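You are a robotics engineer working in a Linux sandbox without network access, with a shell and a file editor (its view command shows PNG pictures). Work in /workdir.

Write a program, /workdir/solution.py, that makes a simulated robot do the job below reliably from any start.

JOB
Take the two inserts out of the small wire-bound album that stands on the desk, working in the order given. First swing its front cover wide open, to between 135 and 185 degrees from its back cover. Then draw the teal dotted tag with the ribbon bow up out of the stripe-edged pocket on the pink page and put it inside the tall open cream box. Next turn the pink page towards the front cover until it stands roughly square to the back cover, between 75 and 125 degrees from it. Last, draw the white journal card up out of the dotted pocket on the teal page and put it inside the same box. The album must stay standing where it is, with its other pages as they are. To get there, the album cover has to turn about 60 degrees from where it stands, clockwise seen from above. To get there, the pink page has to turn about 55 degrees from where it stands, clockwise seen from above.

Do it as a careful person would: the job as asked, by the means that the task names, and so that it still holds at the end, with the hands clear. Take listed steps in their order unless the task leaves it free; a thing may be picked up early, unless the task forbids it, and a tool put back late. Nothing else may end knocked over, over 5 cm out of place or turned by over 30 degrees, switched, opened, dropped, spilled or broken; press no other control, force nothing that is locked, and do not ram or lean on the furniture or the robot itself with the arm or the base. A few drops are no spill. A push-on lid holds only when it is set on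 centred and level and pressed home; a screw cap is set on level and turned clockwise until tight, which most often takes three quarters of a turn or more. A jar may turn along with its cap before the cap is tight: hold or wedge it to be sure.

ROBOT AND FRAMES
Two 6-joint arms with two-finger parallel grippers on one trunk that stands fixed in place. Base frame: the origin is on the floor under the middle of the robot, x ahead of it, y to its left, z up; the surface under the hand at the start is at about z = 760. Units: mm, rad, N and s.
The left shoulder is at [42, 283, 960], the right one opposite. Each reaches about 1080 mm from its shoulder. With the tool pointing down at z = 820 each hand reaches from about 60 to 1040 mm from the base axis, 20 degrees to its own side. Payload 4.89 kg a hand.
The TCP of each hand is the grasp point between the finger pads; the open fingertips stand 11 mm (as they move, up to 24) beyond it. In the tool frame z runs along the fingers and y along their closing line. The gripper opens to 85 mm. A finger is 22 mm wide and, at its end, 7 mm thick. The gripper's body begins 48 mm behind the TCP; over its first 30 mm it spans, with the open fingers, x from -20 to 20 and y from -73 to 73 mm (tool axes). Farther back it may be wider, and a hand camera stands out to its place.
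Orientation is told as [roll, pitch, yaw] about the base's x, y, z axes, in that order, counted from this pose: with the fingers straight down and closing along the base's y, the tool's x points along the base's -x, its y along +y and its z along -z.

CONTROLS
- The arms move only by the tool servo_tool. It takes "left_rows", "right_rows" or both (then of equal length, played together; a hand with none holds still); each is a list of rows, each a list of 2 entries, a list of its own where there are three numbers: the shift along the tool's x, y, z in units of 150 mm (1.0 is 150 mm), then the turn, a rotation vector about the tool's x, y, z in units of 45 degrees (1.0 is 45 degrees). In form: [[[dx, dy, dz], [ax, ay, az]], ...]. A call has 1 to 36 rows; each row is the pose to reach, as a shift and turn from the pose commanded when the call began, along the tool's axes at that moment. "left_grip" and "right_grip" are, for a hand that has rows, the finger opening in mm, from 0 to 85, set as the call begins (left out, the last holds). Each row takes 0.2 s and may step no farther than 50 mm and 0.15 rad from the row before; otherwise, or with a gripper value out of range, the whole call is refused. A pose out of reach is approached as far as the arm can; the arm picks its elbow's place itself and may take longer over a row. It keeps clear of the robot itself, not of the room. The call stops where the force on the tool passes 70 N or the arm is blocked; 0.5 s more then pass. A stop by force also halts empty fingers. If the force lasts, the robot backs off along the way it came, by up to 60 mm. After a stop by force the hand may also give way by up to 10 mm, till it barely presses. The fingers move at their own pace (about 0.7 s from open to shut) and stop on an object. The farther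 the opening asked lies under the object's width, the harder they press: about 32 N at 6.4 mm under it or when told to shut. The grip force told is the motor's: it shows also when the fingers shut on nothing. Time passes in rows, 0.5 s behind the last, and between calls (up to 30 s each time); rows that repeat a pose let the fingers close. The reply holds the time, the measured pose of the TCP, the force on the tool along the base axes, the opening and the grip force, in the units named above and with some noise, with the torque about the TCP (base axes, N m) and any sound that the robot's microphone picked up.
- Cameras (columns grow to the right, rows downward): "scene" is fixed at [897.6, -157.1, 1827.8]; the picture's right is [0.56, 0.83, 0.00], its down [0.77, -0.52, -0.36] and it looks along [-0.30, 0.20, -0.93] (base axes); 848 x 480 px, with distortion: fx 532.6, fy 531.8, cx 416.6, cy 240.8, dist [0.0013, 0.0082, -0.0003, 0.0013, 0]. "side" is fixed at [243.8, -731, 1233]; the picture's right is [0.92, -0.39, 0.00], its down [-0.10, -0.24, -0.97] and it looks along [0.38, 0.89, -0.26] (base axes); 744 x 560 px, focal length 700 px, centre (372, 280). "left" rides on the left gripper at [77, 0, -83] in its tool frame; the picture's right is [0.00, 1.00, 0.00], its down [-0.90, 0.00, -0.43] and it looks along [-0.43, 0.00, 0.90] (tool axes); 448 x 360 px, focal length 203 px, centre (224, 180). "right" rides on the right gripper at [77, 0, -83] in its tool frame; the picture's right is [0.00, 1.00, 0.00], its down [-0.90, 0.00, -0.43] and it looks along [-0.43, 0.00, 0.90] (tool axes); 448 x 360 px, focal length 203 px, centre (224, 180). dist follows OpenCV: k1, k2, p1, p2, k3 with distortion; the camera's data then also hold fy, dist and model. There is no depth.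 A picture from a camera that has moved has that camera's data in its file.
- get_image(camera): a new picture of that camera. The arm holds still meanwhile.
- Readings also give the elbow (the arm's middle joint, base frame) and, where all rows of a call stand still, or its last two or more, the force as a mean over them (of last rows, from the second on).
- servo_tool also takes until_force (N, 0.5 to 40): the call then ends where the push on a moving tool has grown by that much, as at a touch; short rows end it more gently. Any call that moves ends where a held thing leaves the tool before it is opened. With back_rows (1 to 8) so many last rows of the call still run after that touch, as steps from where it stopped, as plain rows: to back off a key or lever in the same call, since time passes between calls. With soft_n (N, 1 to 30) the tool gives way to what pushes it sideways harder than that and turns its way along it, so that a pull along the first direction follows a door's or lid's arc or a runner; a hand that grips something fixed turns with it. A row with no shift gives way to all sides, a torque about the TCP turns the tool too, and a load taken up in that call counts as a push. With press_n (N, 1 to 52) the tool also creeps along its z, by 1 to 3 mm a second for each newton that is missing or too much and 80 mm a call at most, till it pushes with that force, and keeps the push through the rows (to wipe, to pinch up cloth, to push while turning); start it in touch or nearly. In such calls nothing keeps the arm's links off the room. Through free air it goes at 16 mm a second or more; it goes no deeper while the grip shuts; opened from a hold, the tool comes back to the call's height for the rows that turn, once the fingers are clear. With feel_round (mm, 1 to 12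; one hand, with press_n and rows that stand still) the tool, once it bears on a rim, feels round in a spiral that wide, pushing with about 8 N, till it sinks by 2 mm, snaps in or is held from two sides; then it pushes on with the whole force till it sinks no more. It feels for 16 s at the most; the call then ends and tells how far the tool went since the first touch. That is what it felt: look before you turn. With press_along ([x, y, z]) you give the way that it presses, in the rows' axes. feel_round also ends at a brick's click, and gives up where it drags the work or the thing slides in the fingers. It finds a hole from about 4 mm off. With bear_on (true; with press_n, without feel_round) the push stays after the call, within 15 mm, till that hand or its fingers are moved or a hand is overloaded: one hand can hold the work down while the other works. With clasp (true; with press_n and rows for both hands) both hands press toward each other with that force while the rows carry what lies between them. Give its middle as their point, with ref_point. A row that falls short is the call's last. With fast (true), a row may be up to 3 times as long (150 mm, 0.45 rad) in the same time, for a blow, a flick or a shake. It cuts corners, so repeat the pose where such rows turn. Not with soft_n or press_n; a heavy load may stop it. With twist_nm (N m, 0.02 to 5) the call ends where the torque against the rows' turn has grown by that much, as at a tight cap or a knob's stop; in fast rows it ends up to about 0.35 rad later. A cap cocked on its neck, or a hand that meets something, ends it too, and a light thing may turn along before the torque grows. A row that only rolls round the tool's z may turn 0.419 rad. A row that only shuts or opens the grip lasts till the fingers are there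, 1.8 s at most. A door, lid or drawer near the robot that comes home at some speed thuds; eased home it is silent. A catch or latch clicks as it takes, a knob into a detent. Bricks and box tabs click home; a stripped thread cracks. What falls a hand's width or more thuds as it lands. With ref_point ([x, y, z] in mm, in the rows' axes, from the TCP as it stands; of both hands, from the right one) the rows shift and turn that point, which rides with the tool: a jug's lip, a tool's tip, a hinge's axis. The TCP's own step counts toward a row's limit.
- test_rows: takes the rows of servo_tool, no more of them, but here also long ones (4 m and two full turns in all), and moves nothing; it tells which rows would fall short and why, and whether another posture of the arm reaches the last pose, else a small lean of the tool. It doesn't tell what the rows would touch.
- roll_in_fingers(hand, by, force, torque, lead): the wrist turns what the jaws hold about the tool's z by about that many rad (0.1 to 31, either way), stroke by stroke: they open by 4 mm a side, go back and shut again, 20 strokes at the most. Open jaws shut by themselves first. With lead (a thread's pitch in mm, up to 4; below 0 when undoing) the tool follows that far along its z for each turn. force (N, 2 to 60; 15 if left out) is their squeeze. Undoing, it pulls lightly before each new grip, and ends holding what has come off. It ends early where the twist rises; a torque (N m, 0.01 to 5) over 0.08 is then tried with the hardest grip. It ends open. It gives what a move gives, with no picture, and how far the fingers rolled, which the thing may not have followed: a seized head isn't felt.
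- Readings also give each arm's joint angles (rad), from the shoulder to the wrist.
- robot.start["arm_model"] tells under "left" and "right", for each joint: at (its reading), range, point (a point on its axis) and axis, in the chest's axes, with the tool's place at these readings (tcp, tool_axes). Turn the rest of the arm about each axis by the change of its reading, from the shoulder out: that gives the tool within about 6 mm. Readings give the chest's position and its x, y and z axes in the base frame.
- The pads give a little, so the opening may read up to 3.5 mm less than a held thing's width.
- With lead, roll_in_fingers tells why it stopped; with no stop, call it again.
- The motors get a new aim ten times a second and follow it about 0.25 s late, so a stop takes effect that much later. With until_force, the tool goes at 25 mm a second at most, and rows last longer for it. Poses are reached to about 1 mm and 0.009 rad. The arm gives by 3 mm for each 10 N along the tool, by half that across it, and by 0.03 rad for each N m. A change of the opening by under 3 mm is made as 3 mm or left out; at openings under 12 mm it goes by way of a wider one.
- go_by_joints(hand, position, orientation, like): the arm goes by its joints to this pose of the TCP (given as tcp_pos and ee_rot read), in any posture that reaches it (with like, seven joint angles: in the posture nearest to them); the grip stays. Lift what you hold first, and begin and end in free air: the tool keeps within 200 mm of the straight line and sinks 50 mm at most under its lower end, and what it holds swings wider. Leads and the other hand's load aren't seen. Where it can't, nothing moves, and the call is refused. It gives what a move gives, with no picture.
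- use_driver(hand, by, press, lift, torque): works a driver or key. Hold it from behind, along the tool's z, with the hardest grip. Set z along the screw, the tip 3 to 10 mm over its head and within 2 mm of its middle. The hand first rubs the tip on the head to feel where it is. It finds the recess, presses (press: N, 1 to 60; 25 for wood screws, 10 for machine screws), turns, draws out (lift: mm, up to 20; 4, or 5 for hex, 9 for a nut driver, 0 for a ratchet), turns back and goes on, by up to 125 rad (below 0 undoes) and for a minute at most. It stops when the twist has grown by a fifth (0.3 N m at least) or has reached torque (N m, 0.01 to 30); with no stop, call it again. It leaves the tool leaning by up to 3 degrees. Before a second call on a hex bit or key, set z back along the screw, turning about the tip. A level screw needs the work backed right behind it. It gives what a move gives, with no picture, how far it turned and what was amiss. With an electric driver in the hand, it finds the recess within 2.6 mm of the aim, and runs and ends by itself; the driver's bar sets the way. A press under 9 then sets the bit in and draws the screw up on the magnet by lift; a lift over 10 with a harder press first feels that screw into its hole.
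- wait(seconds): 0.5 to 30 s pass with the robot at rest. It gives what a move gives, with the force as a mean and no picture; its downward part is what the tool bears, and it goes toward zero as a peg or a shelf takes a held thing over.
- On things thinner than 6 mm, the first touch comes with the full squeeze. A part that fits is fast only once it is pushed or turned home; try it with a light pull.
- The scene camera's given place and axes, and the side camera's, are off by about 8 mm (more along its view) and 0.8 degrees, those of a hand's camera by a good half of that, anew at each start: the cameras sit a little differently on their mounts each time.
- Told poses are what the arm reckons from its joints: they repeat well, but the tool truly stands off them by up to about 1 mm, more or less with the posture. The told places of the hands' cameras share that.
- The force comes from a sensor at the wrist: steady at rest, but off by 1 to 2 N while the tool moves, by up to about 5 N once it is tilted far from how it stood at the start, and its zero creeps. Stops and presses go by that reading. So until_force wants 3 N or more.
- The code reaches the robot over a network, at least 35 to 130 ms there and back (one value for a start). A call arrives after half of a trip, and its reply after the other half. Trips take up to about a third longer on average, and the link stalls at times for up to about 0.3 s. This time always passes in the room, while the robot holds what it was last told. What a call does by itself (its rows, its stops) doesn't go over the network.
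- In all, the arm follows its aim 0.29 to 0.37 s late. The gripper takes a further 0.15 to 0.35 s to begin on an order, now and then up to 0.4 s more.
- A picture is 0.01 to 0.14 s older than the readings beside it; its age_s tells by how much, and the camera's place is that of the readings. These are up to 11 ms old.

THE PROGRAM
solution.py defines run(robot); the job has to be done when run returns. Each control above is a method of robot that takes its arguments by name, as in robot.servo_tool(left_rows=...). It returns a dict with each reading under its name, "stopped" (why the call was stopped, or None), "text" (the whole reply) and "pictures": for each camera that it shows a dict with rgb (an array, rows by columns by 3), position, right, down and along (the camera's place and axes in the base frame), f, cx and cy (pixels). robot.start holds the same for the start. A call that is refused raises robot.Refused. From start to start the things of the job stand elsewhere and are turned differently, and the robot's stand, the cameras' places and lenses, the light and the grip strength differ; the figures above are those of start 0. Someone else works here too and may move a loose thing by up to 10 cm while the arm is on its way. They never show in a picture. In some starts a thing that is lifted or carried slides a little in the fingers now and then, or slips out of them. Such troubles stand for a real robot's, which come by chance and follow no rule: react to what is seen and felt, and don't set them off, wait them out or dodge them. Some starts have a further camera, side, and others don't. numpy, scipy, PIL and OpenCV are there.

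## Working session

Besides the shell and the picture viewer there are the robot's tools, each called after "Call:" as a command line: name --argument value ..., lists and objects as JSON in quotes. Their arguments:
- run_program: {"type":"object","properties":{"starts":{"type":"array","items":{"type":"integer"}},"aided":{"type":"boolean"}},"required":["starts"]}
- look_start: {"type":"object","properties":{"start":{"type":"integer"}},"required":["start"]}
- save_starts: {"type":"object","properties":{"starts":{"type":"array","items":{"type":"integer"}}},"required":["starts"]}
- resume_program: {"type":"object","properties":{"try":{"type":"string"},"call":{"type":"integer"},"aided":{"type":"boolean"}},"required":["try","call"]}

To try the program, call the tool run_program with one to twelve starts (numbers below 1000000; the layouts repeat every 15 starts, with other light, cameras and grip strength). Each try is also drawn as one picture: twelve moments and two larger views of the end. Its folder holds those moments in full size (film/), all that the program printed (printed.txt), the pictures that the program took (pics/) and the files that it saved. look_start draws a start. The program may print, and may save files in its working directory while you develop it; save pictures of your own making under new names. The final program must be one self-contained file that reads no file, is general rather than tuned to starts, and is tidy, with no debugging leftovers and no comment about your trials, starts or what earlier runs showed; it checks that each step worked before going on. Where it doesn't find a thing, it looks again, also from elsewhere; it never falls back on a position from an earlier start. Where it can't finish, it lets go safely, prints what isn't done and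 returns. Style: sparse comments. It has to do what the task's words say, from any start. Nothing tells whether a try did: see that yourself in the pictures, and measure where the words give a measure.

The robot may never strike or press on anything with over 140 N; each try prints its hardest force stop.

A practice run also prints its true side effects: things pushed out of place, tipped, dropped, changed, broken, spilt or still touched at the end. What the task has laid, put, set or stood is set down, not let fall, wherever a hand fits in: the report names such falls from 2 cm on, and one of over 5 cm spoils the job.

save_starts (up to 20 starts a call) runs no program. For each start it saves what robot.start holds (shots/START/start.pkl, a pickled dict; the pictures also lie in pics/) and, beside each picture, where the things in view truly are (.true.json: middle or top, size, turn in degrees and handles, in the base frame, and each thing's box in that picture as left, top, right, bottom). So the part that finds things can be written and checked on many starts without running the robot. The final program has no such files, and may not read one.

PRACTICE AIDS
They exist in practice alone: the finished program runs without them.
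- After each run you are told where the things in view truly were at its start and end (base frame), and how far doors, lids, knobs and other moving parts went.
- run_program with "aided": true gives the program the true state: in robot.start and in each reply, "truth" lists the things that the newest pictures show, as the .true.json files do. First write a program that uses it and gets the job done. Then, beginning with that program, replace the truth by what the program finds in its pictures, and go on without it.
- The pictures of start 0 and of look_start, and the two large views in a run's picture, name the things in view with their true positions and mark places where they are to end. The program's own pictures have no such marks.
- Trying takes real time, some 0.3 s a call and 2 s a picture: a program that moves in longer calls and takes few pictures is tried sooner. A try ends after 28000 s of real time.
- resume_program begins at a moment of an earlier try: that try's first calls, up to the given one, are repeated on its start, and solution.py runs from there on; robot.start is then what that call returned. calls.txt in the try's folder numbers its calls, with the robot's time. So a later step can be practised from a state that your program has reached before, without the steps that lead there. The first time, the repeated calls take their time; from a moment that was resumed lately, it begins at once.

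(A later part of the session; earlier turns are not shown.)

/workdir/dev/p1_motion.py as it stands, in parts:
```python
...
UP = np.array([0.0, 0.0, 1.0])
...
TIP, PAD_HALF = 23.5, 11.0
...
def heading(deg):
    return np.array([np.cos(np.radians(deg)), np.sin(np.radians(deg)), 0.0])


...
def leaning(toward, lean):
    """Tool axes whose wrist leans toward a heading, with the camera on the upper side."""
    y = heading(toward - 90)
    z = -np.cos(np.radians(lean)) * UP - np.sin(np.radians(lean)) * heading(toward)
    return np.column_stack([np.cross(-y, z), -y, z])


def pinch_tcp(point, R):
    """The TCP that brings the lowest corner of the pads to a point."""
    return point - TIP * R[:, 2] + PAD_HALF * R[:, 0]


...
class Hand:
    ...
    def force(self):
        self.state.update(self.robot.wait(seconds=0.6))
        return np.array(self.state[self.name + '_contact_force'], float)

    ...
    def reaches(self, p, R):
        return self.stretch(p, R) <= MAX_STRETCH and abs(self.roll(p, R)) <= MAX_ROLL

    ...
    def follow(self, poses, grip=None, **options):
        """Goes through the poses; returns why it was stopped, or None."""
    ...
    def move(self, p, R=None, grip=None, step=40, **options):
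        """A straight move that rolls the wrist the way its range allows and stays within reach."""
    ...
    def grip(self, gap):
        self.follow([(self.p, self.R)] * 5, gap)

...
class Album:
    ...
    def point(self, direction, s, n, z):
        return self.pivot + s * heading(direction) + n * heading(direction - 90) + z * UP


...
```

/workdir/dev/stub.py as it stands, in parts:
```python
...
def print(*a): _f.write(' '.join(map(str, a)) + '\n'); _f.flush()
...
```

```bash
cd /workdir && awk '{printf "%s:%s:%s  ", $1,$2,substr($4,1,1)}' runs/020_start9/calls.txt; echo; cut -c1-150 runs/020_start9/log.txt; cat > dev/t7.py <<'E'
exec(open('/workdir/dev/p1_motion.py').read())
H=Hand(None,{},'right')
for px,py in ((978,130),(928,180),(928,130),(878,180)):
    A=Album(np.array([px,py,0.]),{})
    out=[]
    for give in (0,7,14,21,28):
        d=273.4-give
        ok=[l for l in range(0,80) if H.reaches(pinch_tcp(A.point(d,135,0,935),leaning(d,l)),leaning(d,l))]
        out.append((give,ok[:1],ok[-1:]))
    print(px,py,out)
E
python3 dev/t7.py
```

```text
1:1.9:s  2:3.5:s  3:3.7:g  4:5.7:s  5:5.9:g  6:8.3:s  7:8.5:g  8:11.3:s  9:11.4:g  10:13.5:s  11:13.6:g  12:14.9:s  13:15.0:g  14:16.9:s  15:19.9:s  16:21.1:s  17:23.5:s  18:30.5:s  19:31.8:s  20:33.6:s  21:35.4:s  22:37.0:s  23:37.1:g  24:38.6:s  25:38.7:g  26:39.9:s  27:45.2:s  28:46.8:s  29:49.1:s  30:51.5:s  31:53.9:s  32:54.0:g  33:55.5:s  34:55.6:g  35:57.9:s  36:59.1:s  37:59.2:g  38:60.4:s  39:62.9:s  40:64.1:w  41:66.3:s  42:67.6:w  43:73.7:s  44:75.4:s  45:79.4:s  46:79.6:g  47:80.6:s  48:88.6:s  49:90.1:s  50:91.3:w  51:93.9:s  52:95.1:w  53:96.2:s  54:97.4:w  55:99.6:s  56:102.8:s  57:102.9:g  58:106.7:s  59:106.9:g  60:108.4:s  61:108.5:g  62:111.0:s  63:112.2:s  64:114.6:s  65:121.6:s  66:122.8:s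  67:124.7:s  68:127.5:s  69:127.7:g  70:129.2:s  71:129.4:g  72:131.5:s  73:132.7:s  74:132.9:g  75:134.1:s  76:136.7:s  77:137.9:w  78:140.2:s  79:141.4:w  80:144.8:s  81:146.6:s  82:151.2:s  83:151.3:g  84:152.3:s  85:160.4:s  86:161.8:s  87:163.1:w  88:165.7:s  89:167.0:w  90:168.0:s  91:169.3:w  92:171.5:s  93:174.5:s  94:174.6:g  95:178.3:s  96:178.4:g  97:179.8:s  98:180.0:g  99:182.0:s  100:183.6:s  101:185.8:s  102:187.4:s  103:187.6:g  104:189.0:s  105:189.1:g  
   T [878.0, 80.0, 822.0] {'cover': 100.0, 'pink': 45.0, 'teal': 6.8, 'gold': 3.2, 'back': 0}
   box [534.0, -546.0, 848.0] 120.0
   T [878.0, 80.0, 822.0] {'cover': 100.0, 'pink': 45.0, 'teal': 6.8, 'gold': 3.2, 'back': 0}
   T [877.0, 80.0, 822.0] {'cover': 148.3, 'pink': 45.0, 'teal': 6.6, 'gold': 3.1, 'back': 0}
hold [-0.3  0.3 -0.9]
   T [877.0, 80.0, 822.0] {'cover': 148.3, 'pink': 45.0, 'teal': 6.6, 'gold': 3.1, 'back': 0}
tag twist 0 give 0.0
shut 2.5 3.1 [0.5 0.1 0. ]
null -0.29
   slide tag pinched t 67.6 [-22.  -0.  74.] foot 776.0 gap 3.1 
   slide tag drawn t 73.7 [-23.   0.  74.] foot 884.0 gap 3.1 
   slide tag risen t 75.4 [-23.  -0.  73.] foot 977.0 gap 3.1 
room [43.9 12.9]
   slide tag over t 79.4 [-24.  -1.  74.] foot 972.0 gap 3.1 
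   box [534.0, -546.0, 848.0] 120.0
room [43.9 12.9]
   slide tag low t 90.1 [-23.  -1.  73.] foot 774.0 gap 3.1 
low None [ 0.1 -0.1 11.1]
floor [-0.1  0.   1.3] [ 0.3  0.3 -0.2]
floor [ 0.3 -0.7  1.3] [0.2 0.1 2.2]
   slide tag floor t 97.4 [-23.  -2.  74.] foot 764.0 gap 3.1 
   after [('dotted tag', [531.0, -504.0, 765.0], 89), ('photo box', [534.0, -546.0, 848.0], 0), ('journal card', [888.0, -49.0, 848.0], 0)]
   T [877.0, 80.0, 822.0] {'cover': 148.1, 'pink': 47.5, 'teal': 6.4, 'gold': 2.9, 'back': 0}
   T [877.0, 80.0, 822.0] {'cover': 148.0, 'pink': 96.3, 'teal': 6.4, 'gold': 2.9, 'back': 0}
card twist 0 give 0.0
shut 1.0 1.2 [ 0.4 -0.3 -0.3]
null 0.29
   slide card pinched t 141.4 [-26.   1.  68.] foot 806.0 gap 1.2 
   slide card drawn t 144.8 [-26.  -0.  68.] foot 868.0 gap 1.2 
   slide card risen t 146.6 [-26.  -0.  68.] foot 994.0 gap 1.2 
room [46.  10.3]
   slide card over t 151.2 [-26.  -0.  68.] foot 974.0 gap 1.2 
   box [534.0, -546.0, 848.0] 120.0
room [46.  10.3]
   slide card low t 161.8 [-27.  -0.  68.] foot 777.0 gap 1.2 
low None [ 0.1  0.2 12. ]
floor [-0.   0.2  0.8] [ 0.6 -0.5  0.2]
floor [ 0.3 -0.1  0.7] [ 1.1 -0.2  2.7]
   slide card floor t 169.3 [-27.  -0.  68.] foot 766.0 gap 1.2 
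   after [('dotted tag', [531.0, -504.0, 765.0], 89), ('photo box', [534.0, -546.0, 848.0], 0), ('journal card', [533.0, -503.0, 767.0], 90)]
   T [877.0, 79.0, 822.0] {'cover': 147.9, 'pink': 96.3, 'teal': 6.7, 'gold': 2.7, 'back': 0}
   T [877.0, 79.0, 822.0] {'cover': 147.9, 'pink': 96.3, 'teal': 6.7, 'gold': 2.7, 'back': 0}
978 130 [(0, [], []), (7, [64], [79]), (14, [41], [79]), (21, [30], [79]), (28, [23], [76])]
928 180 [(0, [72], [79]), (7, [41], [79]), (14, [29], [79]), (21, [22], [79]), (28, [17], [74])]
928 130 [(0, [58], [79]), (7, [33], [79]), (14, [22], [79]), (21, [15], [79]), (28, [11], [76])]
878 180 [(0, [34], [79]), (7, [21], [79]), (14, [14], [79]), (21, [9], [78]), (28, [6], [73])]
```

```bash
cd /workdir && cat > dev/e15.py <<'E'
def run(robot):
    st = dict(robot.start); H = Hand(robot, st, 'right')
    A = Album(np.array([877., 79.5, 0]), {}); d = 280.2 - 6.4
    e, nrm = heading(d), heading(d - 90)
    def show(tag):
        t = [t for t in st['truth'] if t['name'] == 'journal card']
        c = np.array(t[0]['centre']) - A.pivot if t else None
        print(tag, 'gap', H.gap, 'F', st['right_contact_force'], *([np.round([c @ e, c @ nrm, c[2]], 1), t[0]['foot_top_z'], t[0]['tilt'], ((np.array(t[0]['centre']) - H.p) @ H.R).round(0)] if t else []), (st.get('stopped') or '')[:50])
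    show('start')
    p0, R0 = H.p, H.R
    c0 = A.point(d, 90, -0.5, 806)
    def pose(s, z, th):
        Q = Rot.from_rotvec(np.cross(e, UP) * np.radians(th)).as_matrix()
        return A.point(d, s, -0.5, z) + Q @ (p0 - c0), Q @ R0
    # does it stay when let go upright?
    TH = 30
    H.follow([pose(90, z, 0) for z in np.linspace(806, 846, 9)[1:]], until_force=4); show('up')
    sc = 86 + 88 * np.sin(np.radians(TH)) ** 2
    H.follow([pose(90 + (sc - 90) * k * k, 846, TH * k) for k in np.linspace(0, 1, 11)[1:]], until_force=4); show('turned')
    H.follow([pose(sc, z, TH) for z in np.linspace(846, 815, 20)[1:]], until_force=3); show('down')
    print('corner z', 846 + (H.p - pose(sc, 846, TH)[0])[2])
    H.grip(12); show('open')
    H.force(); show('later')
    st.update(robot.get_image(camera='side'))
E
cat dev/p1_motion.py dev/e15.py > solution.py
```

```text
(no output)
```

Call:
resume_program --try "020_start9" --call 79 --aided true

```text
start 9: the program ran to its end; ended at 155 s after 6 calls; force stops 0; side effects: album is still touched; album gold is still touched; album teal is still touched; picture: runs/023_start9/film.png
truly, at the start (base frame, mm): album cover middle [776.0, 85.0, 822.0], turned to 100.0 degrees (shut 0.0, open 194.0); dotted tag middle [840.0, 30.0, 840.0], turned -125.0 degrees; photo box middle [534.0, -546.0, 848.0], turned 120.0 degrees; pink page middle [825.0, 5.0, 820.0], turned to 45.0 degrees (shut 0.0, open 186.0); journal card middle [887.0, -49.0, 848.0], turned -86.0 degrees; lamp shade middle [900.0, 384.0, 1289.0], turned to 0.0 degrees (shut 0.0, open 360.0)
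truly, at the end (base frame, mm): album cover middle [812.0, 159.0, 822.0], turned to 147.9 degrees (shut 0.0, open 194.0); dotted tag middle [531.0, -504.0, 765.0], turned -156.0 degrees; photo box middle [534.0, -546.0, 848.0], turned 120.0 degrees; pink page middle [786.0, 74.0, 820.0], turned to 96.3 degrees (shut 0.0, open 186.0); journal card middle [887.0, -41.0, 877.0], turned -86.0 degrees; scrapbook album middle [894.0, -12.0, 822.0], turned -90.0 degrees; gold dotted page middle [896.0, -16.0, 826.0], turned to 2.8 degrees (shut 0.0, open 178.0); teal page middle [886.0, -18.0, 823.0], turned to 6.8 degrees (shut 0.0, open 182.0); scrapbook layout middle [1005.0, -135.0, 913.0], turned -90.0 degrees; twine drawer middle [1171.0, -40.0, 908.0], slid to 0.0 (shut 0.0, open 240.0); clips drawer middle [1171.0, -40.0, 1009.0], slid to -0.0 (shut 0.0, open 240.0); purple drawer middle [1171.0, 123.0, 908.0], slid to 0.0 (shut 0.0, open 240.0); lamp button middle [876.0, 343.0, 789.0], slid to -0.0 (shut 0.0, open 4.0); white drawer middle [1171.0, 123.0, 808.0], slid to 0.0 (shut 0.0, open 240.0); yellow drawer middle [1171.0, 123.0, 1009.0], slid to 0.0 (shut 0.0, open 240.0); tickets drawer middle [1171.0, -40.0, 808.0], slid to 0.0 (shut 0.0, open 240.0)
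truly, parts that move: album cover turns from 0 (shut) to 194 (open) degrees: 100 at the start, 100 to 148.3 on the way, 147.9 at the end; pink page turns from 0 (shut) to 186 (open) degrees: 45 at the start, 45 to 96.3 on the way, 96.3 at the end; lamp shade turns from 0 (shut) to 360 (open) degrees: 0 at the start, 0 to 0 on the way, 0 at the end; teal page turns from 0 (shut) to 182 (open) degrees: 6.8 at the start, 6.4 to 6.8 on the way, 6.8 at the end; gold dotted page turns from 0 (shut) to 178 (open) degrees: 3.2 at the start, 2.8 to 3.2 on the way, 2.8 at the end; clips drawer slides from 0 (shut) to 240 (open) mm: -0 at the start, -0 to -0 on the way, -0 at the end; gold drawer slides from 0 (shut) to 240 (open) mm: 0 at the start, 0 to 0 on the way, 0 at the end; twine drawer slides from 0 (shut) to 240 (open) mm: 0 at the start, 0 to 0 on the way, 0 at the end
start gap 1.2 F [2.8, 2.0, 1.6] [129.9  -1.4 848. ] [806.0, 890.0] 1 [-26.   0.  68.] 
up gap 1.2 F [2.6, 1.4, -0.7] [ 1.298e+02 -4.000e-01  8.880e+02] [846.0, 930.0] 0 [-26.  -0.  68.] 
turned gap 1.2 F [1.4, 0.4, -0.5] [ 1.218e+02 -9.000e-01  9.030e+02] [847.0, 959.0] 30 [-26.   0.  68.] 
down gap 1.2 F [1.6, 0.7, 0.1] [120.8  -1.  877. ] [821.0, 932.0] 30 [-26.   0.  68.] stopped in row 19 (right hand): the force on the t
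corner z 820.0453054449255
open gap 12.0 F [1.1, 0.5, -0.6] [120.8  -1.  877. ] [821.0, 932.0] 29 [-26.  -0.  68.] 
later gap 12.0 F [1.1, 0.5, -0.4] [120.9  -2.  877. ] [821.0, 932.0] 29 [-26.   1.  68.]
```

```bash
cd /workdir && cat > dev/e15.py <<'E'
def run(robot):
    st = dict(robot.start); H = Hand(robot, st, 'right')
    A = Album(np.array([877., 79.5, 0]), {}); d = 280.2 - 6.4
    e, nrm = heading(d), heading(d - 90)
    def show(tag):
        t = [t for t in st['truth'] if t['name'] == 'journal card']
        c = np.array(t[0]['centre']) - A.pivot if t else None
        k = H.p + TIP * H.R[:, 2] - PAD_HALF * H.R[:, 0] - A.pivot
        print(tag, 'gap', H.gap, 'F', st['right_contact_force'], *([np.round([c @ e, c @ nrm, c[2]]), t[0]['foot_top_z'], t[0]['tilt']] if t else []), 'pad', np.round([k @ e, k @ nrm, k[2]], 1), (st.get('stopped') or '')[:50])
    show('start')
    p0, R0 = H.p, H.R
    c0 = A.point(d, 168, -0.5, 806)
    def pose(s, z, th, tool):
        Q = Rot.from_rotvec(np.cross(e, UP) * np.radians(-th)).as_matrix()
        k0 = p0 + TIP * R0[:, 2] - PAD_HALF * R0[:, 0]
        R = Rot.from_rotvec(np.cross(e, UP) * np.radians(-tool)).as_matrix() @ R0
        return pinch_tcp(A.point(d, s, -0.5, z) + Q @ (k0 - c0), R), R
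    H.follow([pose(168, z, 0, 0) for z in np.linspace(806, 846, 9)[1:]], until_force=4); show('up')
    T = 15
    H.follow([pose(168, 846, T * k, T * k) for k in np.linspace(0, 1, 6)[1:]] + [pose(s, 846, T, T) for s in np.linspace(168, 146, 6)[1:]], until_force=4); show('turned')
    def on_peg(th): return 86 + 62 * np.cos(np.radians(th)), 859 - 62 * np.sin(np.radians(th)), th, T
    for a, b in ((15, 22), (22, 28), (28, 34)):
        H.follow([pose(*on_peg(th)) for th in np.linspace(a, b, 5)]); show(f'pivot {b}')
    H.grip(12); show('open')
    H.force(); show('later')
    R = leaning(d, 55)
    H.move(H.p + 25 * UP)
    H.move(pinch_tcp(A.point(d, 141, -0.5, 894), R), R, step=8); show('deep')
    H.grip(0); show('shut')
    for lift in (25, 35, 45):
        p = H.p
        H.move(p + lift * UP, step=8); show(f'lift {lift}')
        H.grip(12); show('   dropped')
        H.move(p, step=8); H.grip(0); show('   shut')
E
cat dev/p1_motion.py dev/e15.py > solution.py
```

```text
(no output)
```

Call:
resume_program --try "020_start9" --call 79 --aided true

```text
start 9: the program ran to its end; ended at 186 s after 22 calls; force stops 0; side effects: album is still touched; album gold is still touched; album teal is still touched; journal card is still touched; picture: runs/024_start9/film.png
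truly, at the start (base frame, mm): album cover middle [776.0, 85.0, 822.0], turned to 100.0 degrees (shut 0.0, open 194.0); dotted tag middle [840.0, 30.0, 840.0], turned -125.0 degrees; photo box middle [534.0, -546.0, 848.0], turned 120.0 degrees; pink page middle [825.0, 5.0, 820.0], turned to 45.0 degrees (shut 0.0, open 186.0); journal card middle [887.0, -49.0, 848.0], turned -86.0 degrees; lamp shade middle [900.0, 384.0, 1289.0], turned to 0.0 degrees (shut 0.0, open 360.0)
truly, at the end (base frame, mm): album cover middle [812.0, 159.0, 822.0], turned to 148.0 degrees (shut 0.0, open 194.0); dotted tag middle [531.0, -504.0, 765.0], turned -156.0 degrees; photo box middle [534.0, -546.0, 848.0], turned 120.0 degrees; pink page middle [786.0, 74.0, 820.0], turned to 96.3 degrees (shut 0.0, open 186.0); journal card middle [887.0, -51.0, 872.0], turned -86.0 degrees; scrapbook album middle [894.0, -12.0, 822.0], turned -90.0 degrees; gold dotted page middle [896.0, -16.0, 826.0], turned to 2.7 degrees (shut 0.0, open 178.0); teal page middle [886.0, -18.0, 823.0], turned to 6.8 degrees (shut 0.0, open 182.0); scrapbook layout middle [1005.0, -135.0, 913.0], turned -90.0 degrees; twine drawer middle [1171.0, -40.0, 908.0], slid to 0.0 (shut 0.0, open 240.0); purple drawer middle [1171.0, 123.0, 908.0], slid to 0.0 (shut 0.0, open 240.0); clips drawer middle [1171.0, -40.0, 1009.0], slid to -0.0 (shut 0.0, open 240.0); lamp button middle [876.0, 343.0, 789.0], slid to -0.0 (shut 0.0, open 4.0); tickets drawer middle [1171.0, -40.0, 808.0], slid to 0.0 (shut 0.0, open 240.0); white drawer middle [1171.0, 123.0, 808.0], slid to 0.0 (shut 0.0, open 240.0); yellow drawer middle [1171.0, 123.0, 1009.0], slid to 0.0 (shut 0.0, open 240.0)
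truly, parts that move: album cover turns from 0 (shut) to 194 (open) degrees: 100 at the start, 100 to 148 on the way, 148 at the end; pink page turns from 0 (shut) to 186 (open) degrees: 45 at the start, 45 to 96.3 on the way, 96.3 at the end; lamp shade turns from 0 (shut) to 360 (open) degrees: 0 at the start, 0 to 0 on the way, 0 at the end; gold dotted page turns from 0 (shut) to 178 (open) degrees: 2.9 at the start, 2.7 to 2.9 on the way, 2.7 at the end; teal page turns from 0 (shut) to 182 (open) degrees: 6.8 at the start, 6.8 to 7 on the way, 6.8 at the end; twine drawer slides from 0 (shut) to 240 (open) mm: 0 at the start, 0 to 0 on the way, 0 at the end; purple drawer slides from 0 (shut) to 240 (open) mm: 0 at the start, 0 to 0 on the way, 0 at the end; lamp button slides from 0 (shut) to 4 (open) mm: -0 at the start, -0 to -0 on the way, -0 at the end
start gap 1.2 F [2.8, 2.0, 1.6] [130.  -1. 848.] [806.0, 890.0] 1 pad [157.7  -1.  886. ] 
up gap 1.2 F [2.6, 1.4, -0.7] [130.  -0. 888.] [846.0, 930.0] 0 pad [ 1.577e+02 -6.000e-01  9.257e+02] 
turned gap 1.2 F [3.3, 1.5, -0.1] [120.  -1. 896.] [845.0, 947.0] 15 pad [156.6  -1.  925.5] 
pivot 22 gap 1.2 F [2.8, 1.0, 1.6] [125.  -1. 888.] [835.0, 940.0] 19 pad [164.1  -1.2 914.6] 
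pivot 28 gap 1.2 F [3.4, -1.2, 2.6] [128.  -1. 884.] [829.0, 938.0] 25 pad [ 1.698e+02 -9.000e-01  9.064e+02] 
pivot 34 gap 1.2 F [3.0, -2.5, 2.4] [130.  -1. 879.] [823.0, 935.0] 31 pad [174.7  -1.2 896.5] 
open gap 12.0 F [2.9, 2.1, -0.5] [134.  -1. 873.] [816.0, 930.0] 39 pad [174.5  -1.1 896.8] 
later gap 12.0 F [2.8, 1.8, -0.4] [134.  -1. 873.] [816.0, 930.0] 39 pad [174.5  -1.1 896.7] 
deep gap 12.0 F [2.2, 1.0, -0.2] [134.  -1. 873.] [816.0, 930.0] 39 pad [ 1.406e+02 -8.000e-01  8.935e+02] 
shut gap 1.2 F [2.6, 0.8, -0.1] [133.  -1. 873.] [816.0, 931.0] 39 pad [ 1.409e+02 -8.000e-01  8.940e+02] 
lift 25 gap 1.2 F [2.9, 1.1, -1.0] [133.  -0. 898.] [841.0, 955.0] 39 pad [ 1.407e+02 -5.000e-01  9.187e+02] 
   dropped gap 12.0 F [2.3, 0.9, -1.1] [132.  -1. 873.] [815.0, 930.0] 42 pad [140.   -1.1 919.1] 
   shut gap 1.2 F [2.6, 1.2, -0.1] [132.  -0. 873.] [815.0, 930.0] 42 pad [141.7  -0.9 894.2] 
lift 35 gap 1.2 F [2.8, 1.2, -0.8] [132.  -0. 907.] [850.0, 965.0] 42 pad [ 1.416e+02 -8.000e-01  9.287e+02] 
   dropped gap 12.0 F [3.2, 1.4, -0.8] [131.  -0. 872.] [815.0, 930.0] 45 pad [ 1.417e+02 -5.000e-01  9.290e+02] 
   shut gap 1.2 F [2.6, 0.9, -0.2] [131.  -1. 872.] [815.0, 930.0] 45 pad [141.   -1.4 894.2] 
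lift 45 gap 1.2 F [2.5, 1.7, -1.2] [131.  -1. 917.] [860.0, 975.0] 45 pad [140.9  -1.5 939.2] 
   dropped gap 12.0 F [2.2, 1.5, -0.9] [131.  -1. 872.] [815.0, 929.0] 46 pad [140.9  -1.2 939.4] 
   shut gap 1.2 F [2.6, 1.3, 0.0] [131.  -1. 872.] [815.0, 930.0] 46 pad [141.7  -1.4 893.7]
```

```bash
cd /workdir && cat > dev/e16.py <<'E'
def run(robot):
    st = dict(robot.start); H = Hand(robot, st, 'right')
    A = Album(np.array([877., 80, 0]), {}); d = 280.2 - 45
    e, nrm = heading(d), heading(d - 90)
    def show(tag):
        t = [t for t in st['truth'] if t['name'] == 'dotted tag']
        c = np.array(t[0]['centre']) - A.pivot if t else None
        k = H.p + TIP * H.R[:, 2] - PAD_HALF * H.R[:, 0] - A.pivot
        print(tag, 'gap', H.gap, 'F', st['right_contact_force'], *([np.round([c @ e, c @ nrm, c[2]]), t[0]['foot_top_z'], t[0]['tilt']] if t else []), 'pad', np.round([k @ e, k @ nrm, k[2]], 1), (st.get('stopped') or '')[:50])
    R = leaning(d, 35)
    for s, z in ((92, 903), (92, 899), (92, 895), (92, 891), (92, 887.5), (78, 903), (78, 899), (78, 895), (66, 903), (66, 899), (66, 895), (66, 887.5)):
        H.move(pinch_tcp(A.point(d, s, 5.3, z), R), R, grip=16, step=4)
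        H.grip(0); show(f'{s} {z}')
        H.grip(16)
E
cat dev/p1_motion.py dev/e16.py > solution.py
```

```text
(no output)
```

Call:
resume_program --try "020_start9" --call 38 --aided true

```text
start 9: the program ran to its end; ended at 130 s after 36 calls; force stops 0; side effects: album is still touched; album gold is still touched; album teal is still touched; dotted tag is still touched; picture: runs/025_start9/film.png
truly, at the start (base frame, mm): album cover middle [776.0, 85.0, 822.0], turned to 100.0 degrees (shut 0.0, open 194.0); dotted tag middle [840.0, 30.0, 840.0], turned -125.0 degrees; photo box middle [534.0, -546.0, 848.0], turned 120.0 degrees; pink page middle [825.0, 5.0, 820.0], turned to 45.0 degrees (shut 0.0, open 186.0); journal card middle [887.0, -49.0, 848.0], turned -86.0 degrees; lamp shade middle [900.0, 384.0, 1289.0], turned to 0.0 degrees (shut 0.0, open 360.0)
truly, at the end (base frame, mm): album cover middle [812.0, 159.0, 822.0], turned to 148.1 degrees (shut 0.0, open 194.0); dotted tag middle [856.0, 21.0, 840.0], turned -107.0 degrees; photo box middle [534.0, -546.0, 848.0], turned 120.0 degrees; pink page middle [848.0, -7.0, 820.0], turned to 28.1 degrees (shut 0.0, open 186.0); journal card middle [887.0, -49.0, 848.0], turned -86.0 degrees; scrapbook album middle [894.0, -12.0, 822.0], turned -90.0 degrees; teal page middle [887.0, -18.0, 823.0], turned to 6.5 degrees (shut 0.0, open 182.0); gold dotted page middle [895.0, -16.0, 826.0], turned to 3.1 degrees (shut 0.0, open 178.0); scrapbook layout middle [1005.0, -135.0, 913.0], turned -90.0 degrees; purple drawer middle [1171.0, 123.0, 908.0], slid to 0.0 (shut 0.0, open 240.0); lamp button middle [876.0, 343.0, 789.0], slid to -0.0 (shut 0.0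, open 4.0); twine drawer middle [1171.0, -40.0, 908.0], slid to 0.0 (shut 0.0, open 240.0); white drawer middle [1171.0, 123.0, 808.0], slid to 0.0 (shut 0.0, open 240.0); yellow drawer middle [1171.0, 123.0, 1009.0], slid to 0.0 (shut 0.0, open 240.0); tickets drawer middle [1171.0, -40.0, 808.0], slid to 0.0 (shut 0.0, open 240.0); clips drawer middle [1171.0, -40.0, 1009.0], slid to -0.0 (shut 0.0, open 240.0)
truly, parts that move: album cover turns from 0 (shut) to 194 (open) degrees: 100 at the start, 100 to 148.3 on the way, 148.1 at the end; pink page turns from 0 (shut) to 186 (open) degrees: 45 at the start, 28.1 to 47.7 on the way, 28.1 at the end; lamp shade turns from 0 (shut) to 360 (open) degrees: 0 at the start, 0 to 0 on the way, 0 at the end; teal page turns from 0 (shut) to 182 (open) degrees: 6.8 at the start, 6.5 to 6.8 on the way, 6.5 at the end; gold dotted page turns from 0 (shut) to 178 (open) degrees: 3.2 at the start, 3.1 to 3.2 on the way, 3.1 at the end; clips drawer slides from 0 (shut) to 240 (open) mm: -0 at the start, -0 to -0 on the way, -0 at the end; gold drawer slides from 0 (shut) to 240 (open) mm: 0 at the start, 0 to 0 on the way, 0 at the end; twine drawer slides from 0 (shut) to 240 (open) mm: 0 at the start, 0 to 0 on the way, 0 at the end
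92 903 gap 0.0 F [1.1, -0.1, -1.0] [ 62.   2. 840.] [776.0, 904.0] 0 pad [ 91.8   4.8 902.5] 
92 899 gap 0.0 F [1.3, -0.2, -1.2] [ 62.   2. 840.] [776.0, 904.0] 0 pad [ 92.3   5.3 899.3] 
92 895 gap 1.9 F [1.3, -0.7, -0.8] [ 62.   4. 840.] [776.0, 904.0] 0 pad [ 92.1   4.9 895.3] 
92 891 gap 2.9 F [1.0, -0.6, -0.9] [ 62.   4. 840.] [776.0, 904.0] 0 pad [ 91.8   5.2 891.4] 
92 887.5 gap 3.1 F [1.2, -0.3, -0.7] [ 62.   5. 840.] [776.0, 904.0] 1 pad [ 92.1   5.2 886.9] 
78 903 gap 0.0 F [1.2, -1.2, -1.3] [ 62.   5. 840.] [776.0, 904.0] 0 pad [ 77.7   5.4 903. ] 
78 899 gap 0.0 F [1.2, -0.3, -1.3] [ 62.   5. 840.] [776.0, 904.0] 0 pad [ 78.    5.2 899.7] 
78 895 gap 2.9 F [1.1, -0.5, -1.3] [ 62.   4. 840.] [776.0, 904.0] 0 pad [ 78.1   4.8 894.3] 
66 903 gap 0.0 F [1.6, -0.3, -1.3] [ 62.   4. 840.] [776.0, 904.0] 0 pad [ 65.8   5.2 902.9] 
66 899 gap 0.0 F [0.9, -0.3, 0.1] [ 62.   4. 840.] [776.0, 904.0] 0 pad [ 66.    5.1 898.7] 
66 895 gap 0.0 F [1.4, -0.1, -1.0] [ 62.  -3. 840.] [776.0, 904.0] 0 pad [ 65.6   5.6 894.6] 
66 887.5 gap 0.0 F [1.5, -0.3, -0.8] [ 61. -12. 840.] [776.0, 904.0] 0 pad [ 65.9   4.8 887.1]
```

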